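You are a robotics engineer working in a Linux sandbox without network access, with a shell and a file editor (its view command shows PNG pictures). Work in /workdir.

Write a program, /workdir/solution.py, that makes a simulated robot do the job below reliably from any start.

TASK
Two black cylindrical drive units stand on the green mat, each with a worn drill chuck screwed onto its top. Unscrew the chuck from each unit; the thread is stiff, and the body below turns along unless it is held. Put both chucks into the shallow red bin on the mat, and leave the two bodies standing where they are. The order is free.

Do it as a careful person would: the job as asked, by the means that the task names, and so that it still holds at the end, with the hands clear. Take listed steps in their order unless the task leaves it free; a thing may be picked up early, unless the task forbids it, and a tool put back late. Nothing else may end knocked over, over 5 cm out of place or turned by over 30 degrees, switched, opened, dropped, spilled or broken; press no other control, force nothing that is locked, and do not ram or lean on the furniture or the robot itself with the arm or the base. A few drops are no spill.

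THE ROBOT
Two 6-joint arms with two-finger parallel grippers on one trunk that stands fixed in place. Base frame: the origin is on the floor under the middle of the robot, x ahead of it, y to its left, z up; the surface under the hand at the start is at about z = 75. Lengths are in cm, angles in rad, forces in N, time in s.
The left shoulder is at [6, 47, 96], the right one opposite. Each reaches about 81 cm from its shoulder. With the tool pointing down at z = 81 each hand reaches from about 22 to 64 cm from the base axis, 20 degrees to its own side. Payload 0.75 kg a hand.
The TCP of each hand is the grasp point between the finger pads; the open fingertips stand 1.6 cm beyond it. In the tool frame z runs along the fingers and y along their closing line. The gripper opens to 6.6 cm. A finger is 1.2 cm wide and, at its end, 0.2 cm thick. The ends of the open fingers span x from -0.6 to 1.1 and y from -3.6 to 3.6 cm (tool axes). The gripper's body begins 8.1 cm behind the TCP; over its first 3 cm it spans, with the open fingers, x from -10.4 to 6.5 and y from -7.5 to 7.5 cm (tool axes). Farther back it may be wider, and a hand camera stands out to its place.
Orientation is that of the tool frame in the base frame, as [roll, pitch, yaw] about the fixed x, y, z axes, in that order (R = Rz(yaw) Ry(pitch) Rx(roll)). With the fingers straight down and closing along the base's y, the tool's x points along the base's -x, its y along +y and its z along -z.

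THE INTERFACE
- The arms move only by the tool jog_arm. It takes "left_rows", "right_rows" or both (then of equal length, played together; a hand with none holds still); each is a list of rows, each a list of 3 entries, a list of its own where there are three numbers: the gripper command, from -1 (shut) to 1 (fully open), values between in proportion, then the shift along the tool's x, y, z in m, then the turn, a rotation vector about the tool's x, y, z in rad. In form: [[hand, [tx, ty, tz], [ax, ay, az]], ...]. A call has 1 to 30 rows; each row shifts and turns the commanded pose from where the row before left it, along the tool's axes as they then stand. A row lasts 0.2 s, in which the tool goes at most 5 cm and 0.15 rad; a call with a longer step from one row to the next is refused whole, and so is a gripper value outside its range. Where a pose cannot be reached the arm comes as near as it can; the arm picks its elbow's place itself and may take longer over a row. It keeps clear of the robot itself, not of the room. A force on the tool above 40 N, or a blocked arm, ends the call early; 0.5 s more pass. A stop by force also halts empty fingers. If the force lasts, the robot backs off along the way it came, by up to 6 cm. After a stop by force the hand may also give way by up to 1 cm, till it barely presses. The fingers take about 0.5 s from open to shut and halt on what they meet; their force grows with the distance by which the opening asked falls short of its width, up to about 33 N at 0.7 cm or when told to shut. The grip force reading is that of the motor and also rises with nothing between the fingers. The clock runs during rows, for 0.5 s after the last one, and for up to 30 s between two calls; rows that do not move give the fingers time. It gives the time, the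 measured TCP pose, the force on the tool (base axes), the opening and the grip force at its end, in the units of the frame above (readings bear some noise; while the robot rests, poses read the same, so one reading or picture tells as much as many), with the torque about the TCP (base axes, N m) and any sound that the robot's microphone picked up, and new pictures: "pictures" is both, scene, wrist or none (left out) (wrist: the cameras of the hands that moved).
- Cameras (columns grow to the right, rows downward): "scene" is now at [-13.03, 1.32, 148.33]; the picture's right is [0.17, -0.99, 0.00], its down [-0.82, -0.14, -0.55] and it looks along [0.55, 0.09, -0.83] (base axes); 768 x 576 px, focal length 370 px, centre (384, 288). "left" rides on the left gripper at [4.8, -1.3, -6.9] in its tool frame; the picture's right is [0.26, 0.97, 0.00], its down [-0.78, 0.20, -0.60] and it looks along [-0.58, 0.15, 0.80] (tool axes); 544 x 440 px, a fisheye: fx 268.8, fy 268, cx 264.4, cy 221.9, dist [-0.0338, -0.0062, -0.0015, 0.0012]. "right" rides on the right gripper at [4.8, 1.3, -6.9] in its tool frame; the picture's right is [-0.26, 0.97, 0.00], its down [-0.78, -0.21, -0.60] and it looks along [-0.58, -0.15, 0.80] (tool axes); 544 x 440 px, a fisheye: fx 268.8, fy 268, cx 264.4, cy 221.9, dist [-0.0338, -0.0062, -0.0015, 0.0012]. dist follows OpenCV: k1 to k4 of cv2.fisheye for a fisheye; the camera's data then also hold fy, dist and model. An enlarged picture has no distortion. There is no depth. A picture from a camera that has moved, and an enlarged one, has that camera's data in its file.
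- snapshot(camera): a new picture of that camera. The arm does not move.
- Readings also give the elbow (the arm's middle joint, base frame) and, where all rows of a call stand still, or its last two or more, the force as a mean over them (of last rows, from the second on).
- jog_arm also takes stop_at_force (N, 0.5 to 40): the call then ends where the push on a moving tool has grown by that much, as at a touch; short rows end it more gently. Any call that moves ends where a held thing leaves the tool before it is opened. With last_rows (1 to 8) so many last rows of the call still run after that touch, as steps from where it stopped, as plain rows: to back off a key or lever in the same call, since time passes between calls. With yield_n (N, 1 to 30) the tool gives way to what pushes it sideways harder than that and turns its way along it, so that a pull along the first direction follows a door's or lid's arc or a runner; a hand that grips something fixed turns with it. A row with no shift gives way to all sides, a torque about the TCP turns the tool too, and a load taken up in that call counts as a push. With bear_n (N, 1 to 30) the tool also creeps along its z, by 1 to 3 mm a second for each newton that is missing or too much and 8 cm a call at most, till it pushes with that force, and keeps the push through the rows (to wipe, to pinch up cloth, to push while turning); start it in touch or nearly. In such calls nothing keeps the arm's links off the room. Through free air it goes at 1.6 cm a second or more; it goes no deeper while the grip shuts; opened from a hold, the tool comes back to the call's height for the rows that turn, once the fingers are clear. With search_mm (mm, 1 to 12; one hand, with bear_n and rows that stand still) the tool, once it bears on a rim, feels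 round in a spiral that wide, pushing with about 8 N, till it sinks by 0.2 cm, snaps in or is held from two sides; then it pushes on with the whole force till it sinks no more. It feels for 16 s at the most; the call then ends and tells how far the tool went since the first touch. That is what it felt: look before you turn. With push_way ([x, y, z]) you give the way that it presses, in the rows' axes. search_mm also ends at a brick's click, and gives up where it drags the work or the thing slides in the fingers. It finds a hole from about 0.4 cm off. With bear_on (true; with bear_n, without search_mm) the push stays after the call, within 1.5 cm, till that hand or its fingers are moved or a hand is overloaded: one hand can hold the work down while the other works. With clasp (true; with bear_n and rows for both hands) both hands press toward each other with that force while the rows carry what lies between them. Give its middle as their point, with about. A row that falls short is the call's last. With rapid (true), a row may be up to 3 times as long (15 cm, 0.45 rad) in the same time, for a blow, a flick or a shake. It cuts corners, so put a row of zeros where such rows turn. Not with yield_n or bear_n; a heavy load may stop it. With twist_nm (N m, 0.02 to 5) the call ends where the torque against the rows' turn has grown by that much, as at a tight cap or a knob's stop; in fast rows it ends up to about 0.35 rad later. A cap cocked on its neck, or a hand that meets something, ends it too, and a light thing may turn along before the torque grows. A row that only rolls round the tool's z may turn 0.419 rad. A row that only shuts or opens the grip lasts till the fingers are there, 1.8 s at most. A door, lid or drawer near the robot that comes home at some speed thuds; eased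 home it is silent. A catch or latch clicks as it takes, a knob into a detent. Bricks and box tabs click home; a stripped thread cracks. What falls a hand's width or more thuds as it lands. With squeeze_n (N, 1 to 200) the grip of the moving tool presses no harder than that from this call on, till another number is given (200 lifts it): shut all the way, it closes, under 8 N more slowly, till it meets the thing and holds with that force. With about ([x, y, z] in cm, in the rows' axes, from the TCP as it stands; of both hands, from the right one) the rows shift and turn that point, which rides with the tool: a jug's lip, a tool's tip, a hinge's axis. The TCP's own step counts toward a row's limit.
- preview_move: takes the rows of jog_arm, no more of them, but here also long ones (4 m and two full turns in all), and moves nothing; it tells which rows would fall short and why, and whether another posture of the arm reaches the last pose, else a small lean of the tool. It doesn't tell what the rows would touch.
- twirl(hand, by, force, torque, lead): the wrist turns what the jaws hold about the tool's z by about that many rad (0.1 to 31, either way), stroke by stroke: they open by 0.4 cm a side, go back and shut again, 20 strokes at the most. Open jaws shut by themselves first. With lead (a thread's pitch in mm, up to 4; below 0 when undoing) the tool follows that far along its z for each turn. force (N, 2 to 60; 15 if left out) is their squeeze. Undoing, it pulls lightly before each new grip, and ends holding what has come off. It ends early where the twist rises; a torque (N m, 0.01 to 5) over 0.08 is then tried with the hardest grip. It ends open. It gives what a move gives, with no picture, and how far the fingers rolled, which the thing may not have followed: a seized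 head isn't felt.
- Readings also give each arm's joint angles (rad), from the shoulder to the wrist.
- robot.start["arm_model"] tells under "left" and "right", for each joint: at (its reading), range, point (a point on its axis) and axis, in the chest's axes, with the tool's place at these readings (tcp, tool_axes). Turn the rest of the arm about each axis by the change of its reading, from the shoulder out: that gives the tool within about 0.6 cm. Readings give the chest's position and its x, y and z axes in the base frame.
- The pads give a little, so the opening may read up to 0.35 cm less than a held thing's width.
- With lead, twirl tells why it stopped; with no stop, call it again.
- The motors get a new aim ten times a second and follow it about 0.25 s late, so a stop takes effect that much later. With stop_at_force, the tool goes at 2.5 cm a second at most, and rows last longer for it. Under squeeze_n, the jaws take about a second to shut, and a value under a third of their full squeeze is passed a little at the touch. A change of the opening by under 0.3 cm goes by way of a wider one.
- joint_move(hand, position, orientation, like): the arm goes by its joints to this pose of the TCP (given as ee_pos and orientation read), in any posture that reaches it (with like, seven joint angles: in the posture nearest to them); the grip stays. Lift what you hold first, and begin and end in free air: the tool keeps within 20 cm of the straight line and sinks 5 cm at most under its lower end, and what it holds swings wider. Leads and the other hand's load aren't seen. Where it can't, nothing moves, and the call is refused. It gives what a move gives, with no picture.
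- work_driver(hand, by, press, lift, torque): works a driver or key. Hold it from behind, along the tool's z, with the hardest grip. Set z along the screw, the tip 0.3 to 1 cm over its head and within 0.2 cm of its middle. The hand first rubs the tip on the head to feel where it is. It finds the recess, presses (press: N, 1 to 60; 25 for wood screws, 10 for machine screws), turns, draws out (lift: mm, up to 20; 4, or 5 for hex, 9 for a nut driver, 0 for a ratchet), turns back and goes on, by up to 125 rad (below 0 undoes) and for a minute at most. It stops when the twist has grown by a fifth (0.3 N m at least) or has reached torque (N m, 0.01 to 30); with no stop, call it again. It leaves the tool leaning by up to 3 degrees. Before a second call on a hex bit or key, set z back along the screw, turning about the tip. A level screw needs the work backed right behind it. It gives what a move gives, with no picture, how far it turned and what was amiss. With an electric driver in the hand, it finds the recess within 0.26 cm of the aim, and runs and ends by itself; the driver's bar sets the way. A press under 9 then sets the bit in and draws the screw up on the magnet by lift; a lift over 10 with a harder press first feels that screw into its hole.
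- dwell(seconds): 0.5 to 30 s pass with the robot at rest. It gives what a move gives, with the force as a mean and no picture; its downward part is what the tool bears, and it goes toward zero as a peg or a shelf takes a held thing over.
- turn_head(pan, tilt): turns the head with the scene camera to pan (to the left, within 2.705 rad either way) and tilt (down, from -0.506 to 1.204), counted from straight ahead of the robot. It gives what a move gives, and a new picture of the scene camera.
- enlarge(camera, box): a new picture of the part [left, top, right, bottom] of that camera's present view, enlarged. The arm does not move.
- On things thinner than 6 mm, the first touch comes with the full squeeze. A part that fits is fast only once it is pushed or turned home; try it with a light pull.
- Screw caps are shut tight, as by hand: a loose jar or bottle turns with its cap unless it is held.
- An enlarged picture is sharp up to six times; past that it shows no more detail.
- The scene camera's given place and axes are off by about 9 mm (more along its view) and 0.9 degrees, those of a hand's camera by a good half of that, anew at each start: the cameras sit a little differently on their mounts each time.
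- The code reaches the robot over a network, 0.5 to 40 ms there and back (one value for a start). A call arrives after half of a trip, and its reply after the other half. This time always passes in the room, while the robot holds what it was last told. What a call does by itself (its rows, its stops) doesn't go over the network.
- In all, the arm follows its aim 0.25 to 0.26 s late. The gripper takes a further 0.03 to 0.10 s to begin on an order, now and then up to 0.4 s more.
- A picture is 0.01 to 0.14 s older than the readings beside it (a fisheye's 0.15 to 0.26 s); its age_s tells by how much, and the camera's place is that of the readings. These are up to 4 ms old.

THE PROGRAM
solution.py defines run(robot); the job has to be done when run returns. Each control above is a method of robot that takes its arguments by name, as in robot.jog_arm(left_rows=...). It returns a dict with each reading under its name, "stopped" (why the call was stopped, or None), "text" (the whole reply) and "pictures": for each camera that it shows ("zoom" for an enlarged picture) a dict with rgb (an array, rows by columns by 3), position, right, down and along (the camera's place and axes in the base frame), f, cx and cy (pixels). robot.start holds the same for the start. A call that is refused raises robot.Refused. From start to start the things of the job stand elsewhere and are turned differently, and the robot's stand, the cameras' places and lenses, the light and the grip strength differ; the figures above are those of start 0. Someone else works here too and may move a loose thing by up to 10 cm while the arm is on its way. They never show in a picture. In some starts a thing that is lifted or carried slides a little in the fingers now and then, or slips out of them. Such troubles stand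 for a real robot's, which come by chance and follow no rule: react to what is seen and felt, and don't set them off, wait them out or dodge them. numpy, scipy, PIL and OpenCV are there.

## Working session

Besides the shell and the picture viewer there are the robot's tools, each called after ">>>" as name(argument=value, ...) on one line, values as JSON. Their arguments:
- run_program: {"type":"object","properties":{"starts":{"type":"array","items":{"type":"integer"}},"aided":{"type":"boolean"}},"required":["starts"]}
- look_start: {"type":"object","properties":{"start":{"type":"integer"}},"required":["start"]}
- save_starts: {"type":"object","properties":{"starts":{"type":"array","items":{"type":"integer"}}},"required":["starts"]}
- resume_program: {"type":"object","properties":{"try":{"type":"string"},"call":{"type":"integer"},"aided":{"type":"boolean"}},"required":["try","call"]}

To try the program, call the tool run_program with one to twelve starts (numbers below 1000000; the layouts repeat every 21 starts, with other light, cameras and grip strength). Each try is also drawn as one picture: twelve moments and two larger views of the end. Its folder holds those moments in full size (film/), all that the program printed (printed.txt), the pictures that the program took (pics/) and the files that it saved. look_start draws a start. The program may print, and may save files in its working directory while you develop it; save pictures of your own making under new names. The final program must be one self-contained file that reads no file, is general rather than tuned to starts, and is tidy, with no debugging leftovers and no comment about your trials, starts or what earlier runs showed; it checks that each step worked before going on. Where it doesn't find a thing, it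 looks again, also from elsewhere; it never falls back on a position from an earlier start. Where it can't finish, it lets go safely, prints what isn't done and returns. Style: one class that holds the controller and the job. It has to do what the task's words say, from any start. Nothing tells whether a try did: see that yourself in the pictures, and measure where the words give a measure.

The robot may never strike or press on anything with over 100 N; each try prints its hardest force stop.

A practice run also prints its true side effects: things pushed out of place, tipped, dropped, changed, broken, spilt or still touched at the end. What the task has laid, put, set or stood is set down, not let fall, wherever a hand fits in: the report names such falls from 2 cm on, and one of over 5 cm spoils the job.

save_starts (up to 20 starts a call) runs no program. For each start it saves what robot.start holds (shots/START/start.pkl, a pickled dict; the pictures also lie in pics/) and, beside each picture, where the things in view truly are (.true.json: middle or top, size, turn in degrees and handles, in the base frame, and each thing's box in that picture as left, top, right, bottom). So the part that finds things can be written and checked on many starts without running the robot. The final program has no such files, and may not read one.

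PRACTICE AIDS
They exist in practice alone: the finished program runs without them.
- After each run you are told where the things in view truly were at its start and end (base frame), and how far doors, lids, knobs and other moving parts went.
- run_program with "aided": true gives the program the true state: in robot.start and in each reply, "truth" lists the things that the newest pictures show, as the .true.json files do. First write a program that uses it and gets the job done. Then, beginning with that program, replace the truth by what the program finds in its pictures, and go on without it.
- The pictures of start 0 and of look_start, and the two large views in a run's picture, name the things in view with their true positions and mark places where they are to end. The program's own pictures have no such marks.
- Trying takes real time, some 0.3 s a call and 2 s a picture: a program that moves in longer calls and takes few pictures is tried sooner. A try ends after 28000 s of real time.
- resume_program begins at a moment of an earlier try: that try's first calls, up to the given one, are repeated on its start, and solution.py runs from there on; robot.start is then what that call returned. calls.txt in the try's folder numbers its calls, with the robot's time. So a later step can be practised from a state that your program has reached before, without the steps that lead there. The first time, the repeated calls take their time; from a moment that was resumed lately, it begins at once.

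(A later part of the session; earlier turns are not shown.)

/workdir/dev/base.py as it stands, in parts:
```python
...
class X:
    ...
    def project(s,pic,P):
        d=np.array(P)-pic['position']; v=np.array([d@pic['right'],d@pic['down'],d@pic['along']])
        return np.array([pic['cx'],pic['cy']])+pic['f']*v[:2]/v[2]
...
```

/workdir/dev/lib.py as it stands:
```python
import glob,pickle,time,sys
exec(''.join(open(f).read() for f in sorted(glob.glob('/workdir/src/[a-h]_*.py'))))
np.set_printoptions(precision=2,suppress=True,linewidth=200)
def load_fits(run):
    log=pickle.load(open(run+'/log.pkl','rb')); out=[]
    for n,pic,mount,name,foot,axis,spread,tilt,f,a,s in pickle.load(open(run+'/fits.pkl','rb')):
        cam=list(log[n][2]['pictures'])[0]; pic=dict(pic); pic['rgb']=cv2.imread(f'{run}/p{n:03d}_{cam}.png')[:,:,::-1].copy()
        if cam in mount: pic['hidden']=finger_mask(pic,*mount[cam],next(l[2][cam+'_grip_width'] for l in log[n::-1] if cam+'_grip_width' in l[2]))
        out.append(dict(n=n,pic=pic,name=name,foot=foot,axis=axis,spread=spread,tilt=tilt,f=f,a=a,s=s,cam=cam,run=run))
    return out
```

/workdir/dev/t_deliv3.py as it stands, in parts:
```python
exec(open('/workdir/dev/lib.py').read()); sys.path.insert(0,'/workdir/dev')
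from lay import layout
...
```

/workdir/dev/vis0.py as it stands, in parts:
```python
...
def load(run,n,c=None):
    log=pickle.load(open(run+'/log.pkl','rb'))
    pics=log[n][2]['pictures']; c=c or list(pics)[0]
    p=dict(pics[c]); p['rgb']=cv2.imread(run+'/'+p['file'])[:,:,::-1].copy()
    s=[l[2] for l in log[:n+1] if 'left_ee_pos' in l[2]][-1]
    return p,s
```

View /workdir/pics/g215.png

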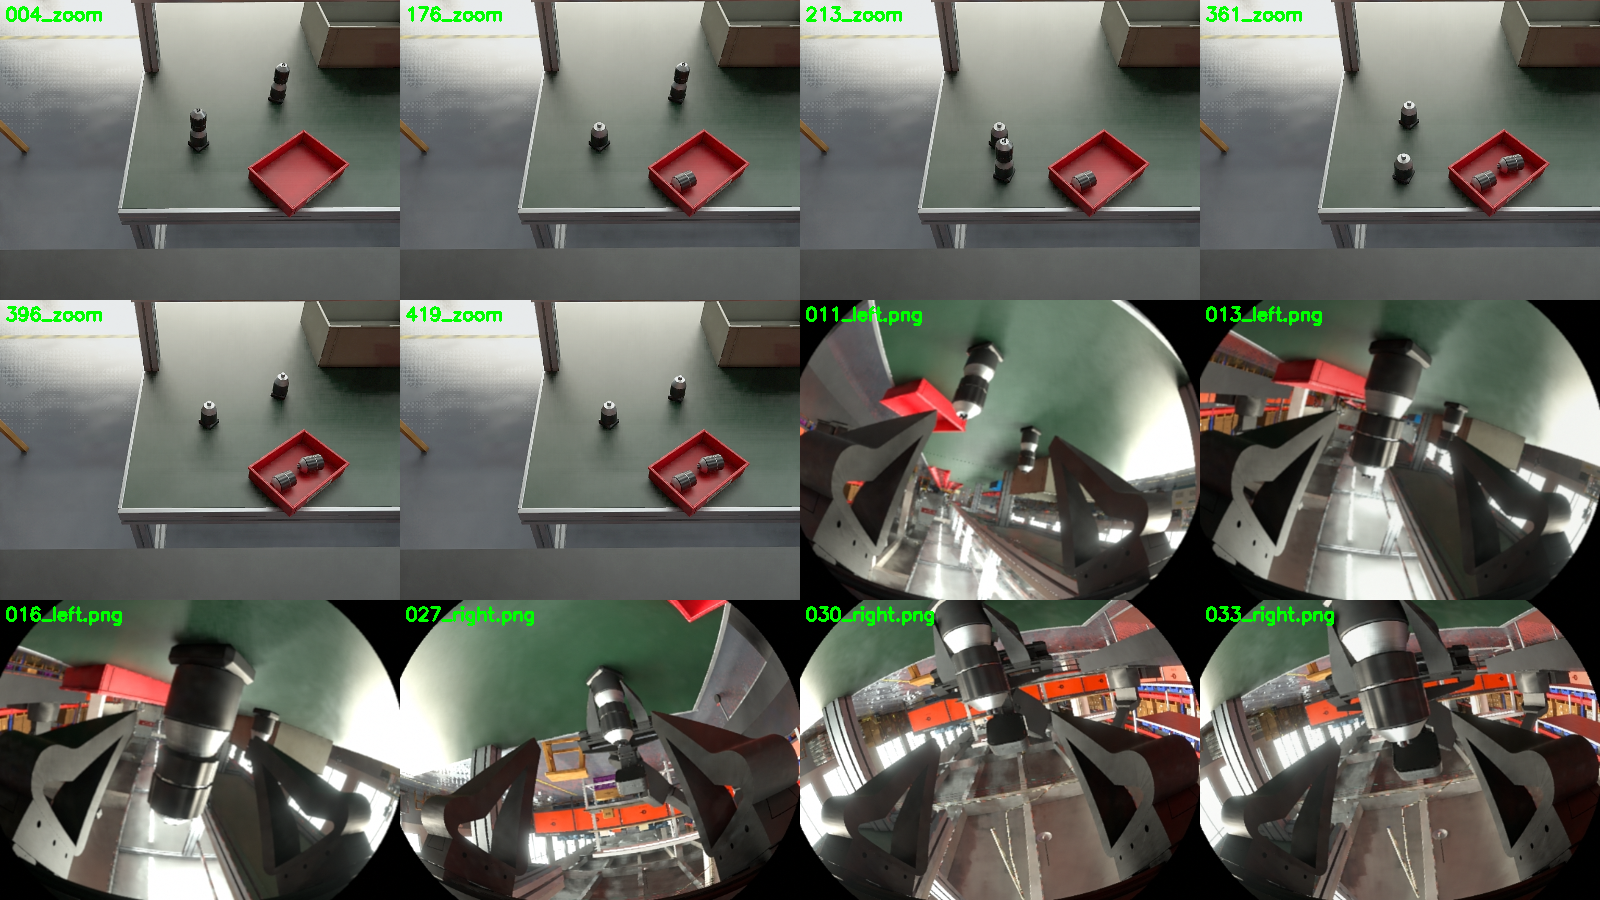

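View /workdir/runs/041_start215/film.png

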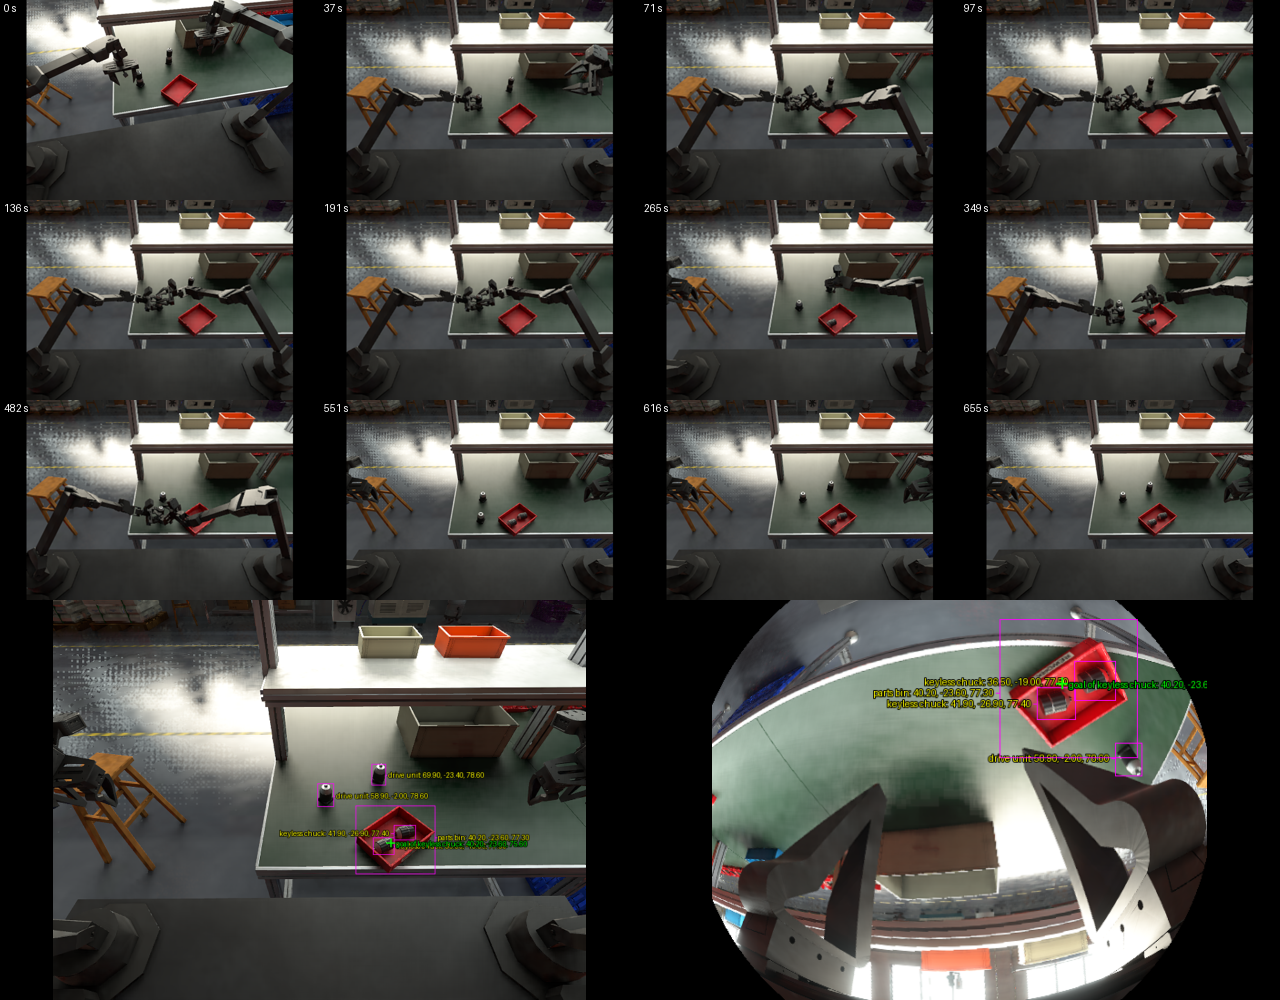

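```bash
cd /workdir && python3 - <<'E'
import glob,cv2,numpy as np,os
fs=[f for f in sorted(glob.glob('runs/041_start215/pics/*.png')) if 215<int(os.path.basename(f)[:3])<360][:6]; ims=[]
for f in fs:
    im=cv2.imread(f); im=(255*(im/255.)**.7).astype(np.uint8); cv2.putText(im,os.path.basename(f),(5,20),0,.6,(0,255,0),2); ims.append(im)
cv2.imwrite('pics/g215b.png',np.vstack([np.hstack(ims[k:k+3]) for k in (0,3)]))
E
```

```text
(no output)
```

View /workdir/pics/g215b.png

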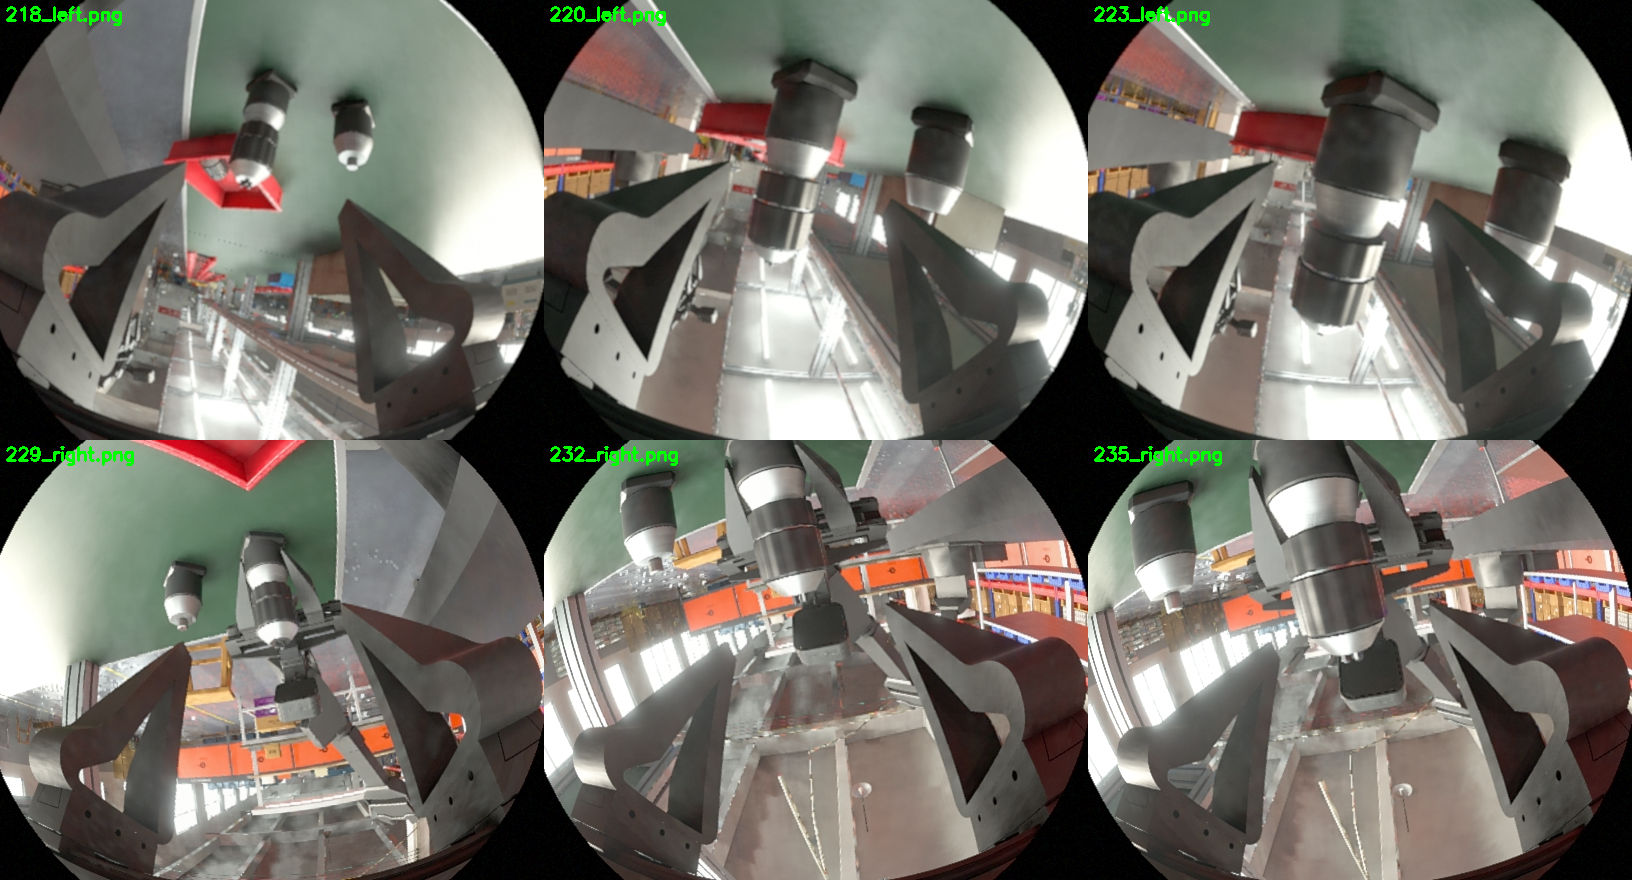

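```bash
cd /workdir && python3 - <<'E'
import glob,cv2,numpy as np,os,json
exec(open('/workdir/dev/lib.py').read())
fs=[f for f in sorted(glob.glob('runs/041_start215/pics/*.png')) if 215<int(os.path.basename(f)[:3])<360]; ims=[]
for f in fs:
    pic=json.load(open(f[:-3]+'json')); pic['rgb']=cv2.imread(f)[:,:,::-1].copy(); 
    if f==fs[0]: print({k:v for k,v in pic.items() if k!='rgb'})
    im=(255*(cv2.imread(f)/255.)**.7).astype(np.uint8)
    try:
        for P,c in (([50.6,1,78.6],(0,255,255)),([58.9,-2,78.6],(255,0,255))): cv2.circle(im,tuple(project(pic,np.array(P)).astype(int).tolist()),7,c,-1)
    except Exception as e: print(e)
    im=cv2.resize(im,(408,330)); cv2.putText(im,os.path.basename(f),(5,20),0,.6,(0,255,0),2); ims.append(im)
ims+=[ims[0]*0]*4
cv2.imwrite('pics/g215c.png',np.vstack([np.hstack(ims[k:k+4]) for k in range(0,16,4)]))
E
```

```text
{'position': [38.34, 20.59, 97.96], 'right': [0.9644, 0.2209, -0.1453], 'down': [0.2076, -0.2919, 0.9336], 'along': [0.1638, -0.9306, -0.3274], 'f': 268.8, 'cx': 264.4, 'cy': 221.9, 'fy': 268.0, 'dist': [-0.0338, -0.0062, -0.0015, 0.0012], 'model': 'fisheye', 'age_s': 0.228}
```

View /workdir/pics/g215c.png

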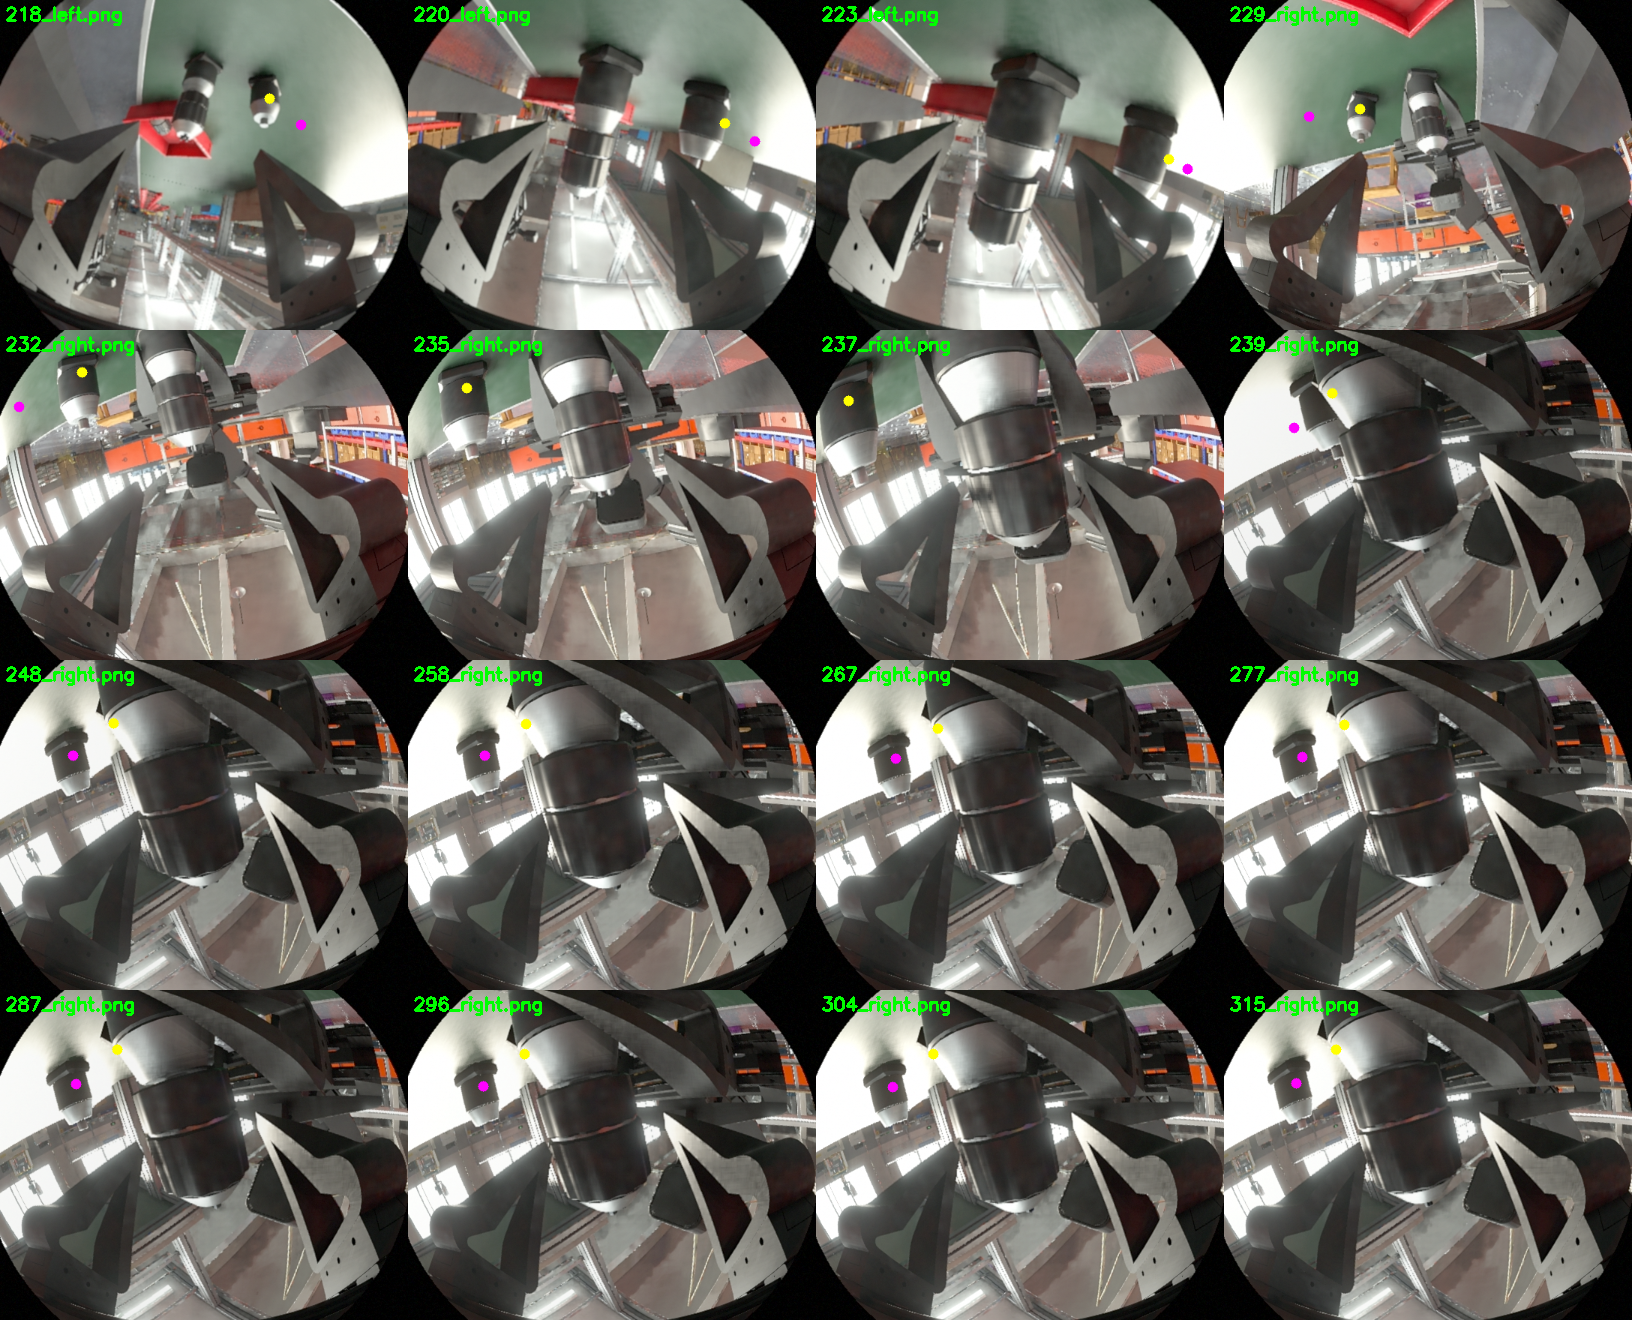

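```bash
cd /workdir; md5sum solution.py dev/final_041.py; wc -l solution.py; ps aux --sort=-%cpu | head -5; ls
```

```text
21c55d435cd6b281ec8bc8a60a3d93e5  solution.py
21c55d435cd6b281ec8bc8a60a3d93e5  dev/final_041.py
1372 solution.py
USER       PID %CPU %MEM    VSZ   RSS TTY      STAT START   TIME COMMAND
root         1  0.7  0.3  65092 12884 ?        S<Ll 12:11   0:52 /process_api --firecracker-init --addr 0.0.0.0:2024 --max-ws-buffer-size 32768 --block-local-connections --log-vsock-port 5002 --control-vsock-port 5001 --listen-vsock-port 2024 --tcp-readiness-only --auth-required
root       446  0.5  0.0      0     0 ?        I    12:11   0:35 [kdamond.0]
root      3102  0.1  0.0      0     0 ?        I    14:00   0:00 [kworker/0:0-events]
__pycache__
dev
pics
runs
shots
solution.py
src
start0
```

>>> run_program(starts=[222,223,224,225,226,227,228,229,230,234,239,241])

```text
start 222: the program ran to its end; ended at 751 s after 419 calls; force stops 0; side effects: none; picture: runs/042_start222/film.png
truly, at the start (base frame, cm): drive unit middle [66.8, 22.0, 78.6], turned 117.0 degrees; keyless chuck middle [66.8, 22.0, 85.5], turned 117.0 degrees; parts bin middle [38.5, 10.2, 77.3], turned 127.0 degrees; drive unit middle [58.4, -13.1, 78.6], turned -142.0 degrees; keyless chuck middle [58.4, -13.1, 85.5], turned -142.0 degrees
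truly, at the end (base frame, cm): drive unit middle [67.9, 22.8, 78.6], turned 117.0 degrees; keyless chuck middle [38.1, 12.2, 77.5], turned 162.0 degrees; parts bin middle [38.6, 10.2, 77.3], turned 127.0 degrees; drive unit middle [58.3, -13.0, 78.6], turned -144.0 degrees; keyless chuck middle [44.9, 6.0, 77.4], turned -94.0 degrees
Both chucks are in the bin, and the bodies are in their places.

start 223: the program ran to its end; ended at 1202 s after 1019 calls; force stops 0; side effects: drive tipped; drive was pushed out of place; drive/cap was dropped, not set down; keyless chuck was let fall 8 cm into its place; picture: runs/042_start223/film.png
truly, at the start (base frame, cm): drive unit middle [56.6, -5.5, 78.6], turned -114.0 degrees; keyless chuck middle [56.6, -5.5, 85.5], turned -114.0 degrees; parts bin middle [37.9, -15.0, 77.3], turned -64.0 degrees; drive unit middle [58.7, -27.7, 78.6], turned 80.0 degrees; keyless chuck middle [58.7, -27.7, 85.5], turned 80.0 degrees
truly, at the end (base frame, cm): drive unit middle [56.6, -4.8, 78.6], turned -110.0 degrees; keyless chuck middle [36.6, -11.1, 77.5], turned -9.0 degrees; parts bin middle [37.9, -15.0, 77.3], turned -64.0 degrees; drive unit middle [46.7, 6.6, 77.4], turned -82.0 degrees; keyless chuck middle [47.2, 13.5, 77.1], turned -88.0 degrees
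A step failed: the bin and the two units are not all to be seen
A step failed: the bin and the two units are not all to be seen
A step failed: the bin and the two units are not all to be seen
A step failed: the bin and the two units are not all to be seen
A step failed: the bin and the two units are not all to be seen
A step failed: the bin and the two units are not all to be seen
A step failed: the bin and the two units are not all to be seen
A step failed: the bin and the two units are not all to be seen
A step failed: the bin and the two units are not all to be seen
A step failed: the bin and the two units are not all to be seen
A step failed: the bin and the two units are not all to be seen
A step failed: the bin and the two units are not all to be seen
A step failed: the bin and the two units are not all to be seen
A step failed: the bin and the two units are not all to be seen
A step failed: the bin and the two units are not all to be seen
A step failed: the bin and the two units are not all to be seen
A step failed: the bin and the two units are not all to be seen
A step failed: the bin and the two units are not all to be seen
A step failed: the bin and the two units are not all to be seen
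A step failed: the bin and the two units are not all to be seen
A step failed: the bin and the two units are not all to be seen
A step failed: the bin and the two units are not all to be seen
A step failed: the bin and the two units are not all to be seen
A step failed: the bin and the two units are not all to be seen
A step failed: the bin and the two units are not all to be seen
A step failed: the bin and the two units are not all to be seen
A step failed: the bin and the two units are not all to be seen
A step failed: the bin and the two units are not all to be seen
A step failed: the bin and the two units are not all to be seen
A step failed: the bin and the two units are not all to be seen
A step failed: the bin and the two units are not all to be seen
Not done: a chuck is still on its unit; a body is out of its place.

start 224: the program ran to its end; ended at 851 s after 490 calls; force stops 1, the hardest at 40 N; side effects: none; picture: runs/042_start224/film.png
truly, at the start (base frame, cm): drive unit middle [59.1, 8.9, 78.6], turned 154.0 degrees; keyless chuck middle [59.1, 8.9, 85.5], turned 154.0 degrees; parts bin middle [38.1, -0.9, 77.3], turned -87.0 degrees; drive unit middle [61.5, -19.9, 78.6], turned -151.0 degrees; keyless chuck middle [61.5, -19.9, 85.5], turned -151.0 degrees
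truly, at the end (base frame, cm): drive unit middle [59.9, 9.4, 78.6], turned 160.0 degrees; keyless chuck middle [38.0, 5.3, 77.4], turned -2.0 degrees; parts bin middle [38.1, -0.8, 77.3], turned -87.0 degrees; drive unit middle [61.7, -19.7, 78.6], turned -147.0 degrees; keyless chuck middle [38.0, -4.0, 77.4], turned -6.0 degrees
Both chucks are in the bin, and the bodies are in their places.

start 225: the program ran to its end; ended at 750 s after 447 calls; force stops 0; side effects: none; picture: runs/042_start225/film.png
truly, at the start (base frame, cm): drive unit middle [51.2, 11.2, 78.6], turned -22.0 degrees; keyless chuck middle [51.2, 11.2, 85.5], turned -22.0 degrees; parts bin middle [37.9, -10.8, 77.2], turned -98.0 degrees; drive unit middle [53.9, -6.8, 78.6], turned 46.0 degrees; keyless chuck middle [53.9, -6.8, 85.5], turned 46.0 degrees
truly, at the end (base frame, cm): drive unit middle [51.8, 11.4, 78.6], turned -21.0 degrees; keyless chuck middle [40.9, -5.0, 77.3], turned 161.0 degrees; parts bin middle [37.9, -10.8, 77.2], turned -98.0 degrees; drive unit middle [53.7, -6.9, 78.6], turned 46.0 degrees; keyless chuck middle [37.5, -10.9, 78.4], turned 113.0 degrees
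Both chucks are in the bin, and the bodies are in their places.

start 226: the program ran to its end; ended at 681 s after 390 calls; force stops 0; side effects: none; picture: runs/042_start226/film.png
truly, at the start (base frame, cm): drive unit middle [58.9, 5.4, 78.6], turned 38.0 degrees; keyless chuck middle [58.9, 5.4, 85.5], turned 38.0 degrees; parts bin middle [42.3, 9.5, 77.3], turned 142.0 degrees; drive unit middle [64.4, -15.9, 78.6], turned 85.0 degrees; keyless chuck middle [64.4, -15.9, 85.5], turned 85.0 degrees
truly, at the end (base frame, cm): drive unit middle [59.5, 5.2, 78.6], turned 39.0 degrees; keyless chuck middle [39.1, 9.1, 77.5], turned 144.0 degrees; parts bin middle [42.3, 9.5, 77.3], turned 142.0 degrees; drive unit middle [64.6, -15.5, 78.6], turned 86.0 degrees; keyless chuck middle [48.2, 7.5, 77.4], turned -65.0 degrees
Both chucks are in the bin, and the bodies are in their places.

start 227: the program ran to its end; ended at 695 s after 403 calls; force stops 0; side effects: none; picture: runs/042_start227/film.png
truly, at the start (base frame, cm): drive unit middle [61.0, 27.8, 78.6], turned 25.0 degrees; keyless chuck middle [61.0, 27.8, 85.5], turned 25.0 degrees; parts bin middle [38.2, 24.6, 77.3], turned 122.0 degrees; drive unit middle [56.9, 0.9, 78.6], turned 4.0 degrees; keyless chuck middle [56.9, 0.9, 85.5], turned 4.0 degrees
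truly, at the end (base frame, cm): drive unit middle [60.5, 28.0, 78.6], turned 30.0 degrees; keyless chuck middle [35.7, 29.0, 77.5], turned 18.0 degrees; parts bin middle [38.3, 24.6, 77.3], turned 122.0 degrees; drive unit middle [57.1, 0.6, 78.6], turned 5.0 degrees; keyless chuck middle [43.1, 20.7, 77.4], turned 0.0 degrees
A step failed: the left hand has lost sight of its part
Both chucks are in the bin, and the bodies are in their places.

start 228: the program ran to its end; ended at 729 s after 415 calls; force stops 0; side effects: none; picture: runs/042_start228/film.png
truly, at the start (base frame, cm): drive unit middle [60.3, 8.9, 78.6], turned -147.0 degrees; keyless chuck middle [60.3, 8.9, 85.5], turned -147.0 degrees; parts bin middle [37.4, -1.0, 77.3], turned 56.0 degrees; drive unit middle [54.5, -24.8, 78.6], turned -176.0 degrees; keyless chuck middle [54.5, -24.8, 85.5], turned -176.0 degrees
truly, at the end (base frame, cm): drive unit middle [60.6, 8.5, 78.6], turned -152.0 degrees; keyless chuck middle [34.2, -6.6, 77.4], turned -9.0 degrees; parts bin middle [37.3, -0.8, 77.3], turned 56.0 degrees; drive unit middle [55.3, -24.7, 78.6], turned -179.0 degrees; keyless chuck middle [39.7, 3.2, 77.4], turned -67.0 degrees
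Both chucks are in the bin, and the bodies are in their places.

start 229: the program ran to its end; ended at 664 s after 372 calls; force stops 0; side effects: none; picture: runs/042_start229/film.png
truly, at the start (base frame, cm): drive unit middle [62.0, 9.9, 78.6], turned -141.0 degrees; keyless chuck middle [62.0, 9.9, 85.5], turned -141.0 degrees; parts bin middle [37.2, -15.9, 77.3], turned -87.0 degrees; drive unit middle [59.5, -4.4, 78.6], turned -100.0 degrees; keyless chuck middle [59.5, -4.4, 85.5], turned -100.0 degrees
truly, at the end (base frame, cm): drive unit middle [62.3, 9.9, 78.6], turned -142.0 degrees; keyless chuck middle [38.7, -9.4, 77.4], turned -5.0 degrees; parts bin middle [37.2, -15.8, 77.3], turned -87.0 degrees; drive unit middle [59.8, -4.7, 78.6], turned -99.0 degrees; keyless chuck middle [37.8, -20.0, 77.4], turned 23.0 degrees
Both chucks are in the bin, and the bodies are in their places.

start 230: the program ran to its end; ended at 753 s after 417 calls; force stops 0; side effects: none; picture: runs/042_start230/film.png
truly, at the start (base frame, cm): drive unit middle [56.8, 18.0, 78.6], turned 60.0 degrees; keyless chuck middle [56.8, 18.0, 85.5], turned 60.0 degrees; parts bin middle [41.7, 17.4, 77.2], turned -105.0 degrees; drive unit middle [50.3, -1.1, 78.6], turned 135.0 degrees; keyless chuck middle [50.3, -1.1, 85.5], turned 135.0 degrees
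truly, at the end (base frame, cm): drive unit middle [56.9, 17.8, 78.6], turned 62.0 degrees; keyless chuck middle [40.0, 11.6, 77.3], turned 161.0 degrees; parts bin middle [41.7, 17.4, 77.2], turned -105.0 degrees; drive unit middle [50.7, -0.8, 78.6], turned 138.0 degrees; keyless chuck middle [42.9, 23.0, 77.4], turned -45.0 degrees
A step failed: the right hand does not find its part
A step failed: the right hand has lost sight of its part
A step failed: the right hand has lost sight of its part
Both chucks are in the bin, and the bodies are in their places.

start 234: the program ran to its end; ended at 911 s after 535 calls; force stops 0; side effects: none; picture: runs/042_start234/film.png
truly, at the start (base frame, cm): drive unit middle [55.5, 18.0, 78.6], turned -153.0 degrees; keyless chuck middle [55.5, 18.0, 85.5], turned -153.0 degrees; parts bin middle [40.8, 3.3, 77.3], turned -111.0 degrees; drive unit middle [55.5, 5.0, 78.6], turned 105.0 degrees; keyless chuck middle [55.5, 5.0, 85.5], turned 105.0 degrees
truly, at the end (base frame, cm): drive unit middle [55.4, 18.2, 78.6], turned -145.0 degrees; keyless chuck middle [43.5, 9.1, 77.4], turned -64.0 degrees; parts bin middle [40.8, 3.3, 77.3], turned -111.0 degrees; drive unit middle [55.0, 5.7, 78.6], turned 98.0 degrees; keyless chuck middle [38.0, -2.5, 77.5], turned -164.0 degrees
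A step failed: the part is out of the right hand's reach
A step failed: the left hand has lost sight of its part
Both chucks are in the bin, and the bodies are in their places.

start 239: the program ran to its end; ended at 816 s after 468 calls; force stops 0; side effects: none; picture: runs/042_start239/film.png
truly, at the start (base frame, cm): drive unit middle [65.9, 19.5, 78.6], turned 94.0 degrees; keyless chuck middle [65.9, 19.5, 85.5], turned 94.0 degrees; parts bin middle [37.1, 11.7, 77.3], turned 108.0 degrees; drive unit middle [53.7, 12.0, 78.6], turned -74.0 degrees; keyless chuck middle [53.7, 12.0, 85.5], turned -74.0 degrees
truly, at the end (base frame, cm): drive unit middle [66.0, 18.8, 78.6], turned 94.0 degrees; keyless chuck middle [37.5, 16.9, 77.4], turned -57.0 degrees; parts bin middle [37.1, 11.7, 77.3], turned 108.0 degrees; drive unit middle [53.7, 10.9, 78.6], turned -78.0 degrees; keyless chuck middle [40.3, 8.6, 77.4], turned 82.0 degrees
Both chucks are in the bin, and the bodies are in their places.

start 241: the program ran to its end; ended at 1129 s after 684 calls; force stops 1, the hardest at 40 N; side effects: none; picture: runs/042_start241/film.png
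truly, at the start (base frame, cm): drive unit middle [63.4, 6.4, 78.6], turned -146.0 degrees; keyless chuck middle [63.4, 6.4, 85.5], turned -146.0 degrees; parts bin middle [41.6, -1.4, 77.2], turned 49.0 degrees; drive unit middle [50.0, -18.6, 78.6], turned 83.0 degrees; keyless chuck middle [50.0, -18.6, 85.5], turned 83.0 degrees
truly, at the end (base frame, cm): drive unit middle [63.8, 6.2, 78.6], turned -144.0 degrees; keyless chuck middle [39.8, -3.3, 77.4], turned -23.0 degrees; parts bin middle [41.6, -0.8, 77.2], turned 49.0 degrees; drive unit middle [50.4, -18.2, 78.6], turned 81.0 degrees; keyless chuck middle [45.7, 3.6, 77.4], turned -86.0 degrees
A step failed: the chuck does not come to rest in the bin
A step failed: the left hand does not get to its pose
Both chucks are in the bin, and the bodies are in their places.
```

View /workdir/runs/042_start223/film.png

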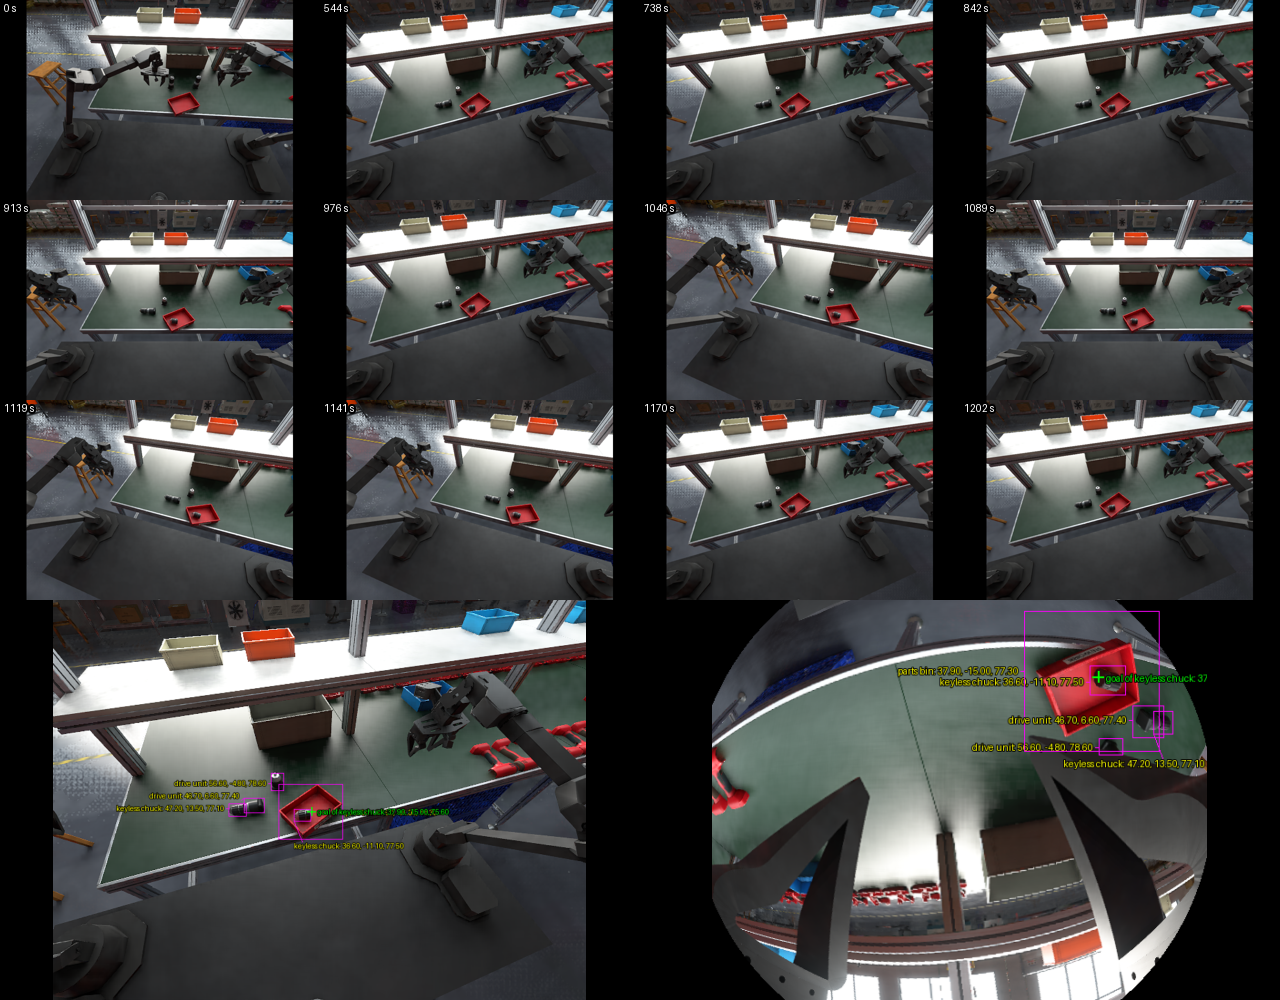

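```bash
cd /workdir; ls runs/042_start223 runs/042_start223/film; ls runs/042_start223/pics | wc -l; head -c 3000 runs/042_start223/calls.txt; wc runs/042_start223/calls.txt
```

```text
runs/042_start223:
calls.txt
film
film.png
pics
printed.txt
solution.py

runs/042_start223/film:
00_0s.png
01_544s.png
02_738s.png
03_842s.png
04_913s.png
05_976s.png
06_1046s.png
07_1089s.png
08_1119s.png
09_1141s.png
10_1170s.png
11_1202s.png
1596
1 1.3 s joint_move
2 3.4 s joint_move
3 4.5 s turn_head
4 4.5 s enlarge
5 6.1 s enlarge
6 7.8 s enlarge
7 12.7 s joint_move
8 18.0 s jog_arm
9 18.0 s snapshot
10 21.2 s jog_arm
11 22.5 s jog_arm
12 22.5 s snapshot
13 24.4 s jog_arm
14 24.4 s snapshot
15 26.8 s jog_arm
16 28.1 s jog_arm
17 29.7 s joint_move
18 35.0 s jog_arm
19 35.0 s snapshot
20 38.2 s jog_arm
21 38.2 s snapshot
22 40.1 s jog_arm
23 40.1 s snapshot
24 42.5 s jog_arm
25 43.9 s jog_arm
26 45.2 s jog_arm
27 45.2 s snapshot
28 48.3 s jog_arm
29 48.3 s snapshot
30 49.9 s jog_arm
31 51.3 s jog_arm
32 54.4 s jog_arm
33 56.1 s jog_arm
34 57.4 s jog_arm
35 59.2 s jog_arm
36 62.1 s jog_arm
37 62.1 s snapshot
38 63.7 s jog_arm
39 65.1 s jog_arm
40 68.0 s jog_arm
41 69.7 s jog_arm
42 71.0 s jog_arm
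43 72.3 s jog_arm
44 73.4 s jog_arm
45 75.0 s jog_arm
46 77.9 s jog_arm
47 77.9 s snapshot
48 79.5 s jog_arm
49 80.9 s jog_arm
50 83.8 s jog_arm
51 85.5 s jog_arm
52 86.8 s jog_arm
53 88.5 s jog_arm
54 91.5 s jog_arm
55 91.5 s snapshot
56 93.0 s jog_arm
57 94.8 s jog_arm
58 97.8 s jog_arm
59 99.5 s jog_arm
60 100.8 s jog_arm
61 102.1 s jog_arm
62 105.0 s jog_arm
63 105.0 s snapshot
64 106.6 s jog_arm
65 108.0 s jog_arm
66 110.9 s jog_arm
67 112.6 s jog_arm
68 113.9 s jog_arm
69 114.8 s jog_arm
70 115.7 s jog_arm
71 117.1 s jog_arm
72 120.0 s jog_arm
73 120.0 s snapshot
74 121.6 s jog_arm
75 123.0 s jog_arm
76 126.0 s jog_arm
77 127.7 s jog_arm
78 128.9 s jog_arm
79 130.7 s jog_arm
80 133.6 s jog_arm
81 133.6 s snapshot
82 135.3 s jog_arm
83 136.7 s jog_arm
84 139.6 s jog_arm
85 141.3 s jog_arm
86 142.6 s jog_arm
87 144.3 s jog_arm
88 147.2 s jog_arm
89 147.2 s snapshot
90 148.9 s jog_arm
91 150.3 s jog_arm
92 153.2 s jog_arm
93 154.9 s jog_arm
94 156.3 s jog_arm
95 158.1 s jog_arm
96 158.9 s jog_arm
97 160.3 s jog_arm
98 163.2 s jog_arm
99 163.2 s snapshot
100 164.9 s jog_arm
101 166.3 s jog_arm
102 169.2 s jog_arm
103 170.9 s jog_arm
104 172.2 s jog_arm
105 173.5 s jog_arm
106 176.4 s jog_arm
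107 176.4 s snapshot
108 178.0 s jog_arm
109 179.4 s jog_arm
110 182.3 s jog_arm
111 184.0 s jog_arm
112 185.3 s jog_arm
113 186.6 s jog_arm
114 189.5 s jog_arm
115 189.5 s snapshot
116 191.4 s jog_arm
117 192.7 s jog_arm
118 194.1 s jog_arm
119 197.0 s jog_arm
120 198.7 s jog_arm
121 200.0 s jog_arm
122 200.9 s jog_arm
123 202.2 s jog_arm
124 203.6 s jog_arm
125 206.5 s jog_arm
126 206.5 s snapshot
127 208.0 s jog_arm
128 209.4 s jog_arm
129 212.3 s jog_arm
130 214.0 s jog_arm
131 215.6 s jog_arm
132 216.7 s jog_arm
133 219.6 s jog_arm
134 219.6 s snapshot
135 221.1 s jog_arm
136 222.5 s jog_arm
137 225.5 s jog_arm
138 227.2 s jog_arm
139 228.5 s jog_arm
140 230.2 s jog_arm
141 233.2 s jog_arm
142 233.2 s snapshot
143 234.8 s jog_arm
144 235.7 s jog_arm
145 238.6 s jog_arm
146 240.3 s jog_arm
147 241.6 s jog_arm
148 242.9 s jog_arm
149 243.8 s jog_arm
150 245.2 s jog_arm
151 248.2 s jog_arm
152 248.2 s snapshot
153 249.7 s jog_arm
154 251.1 s jog_arm
155 254.0 s jog_arm
156 255.8 s jog_arm
157 257.1 s jog_a 1019  4076 20684 runs/042_start223/calls.txt
```

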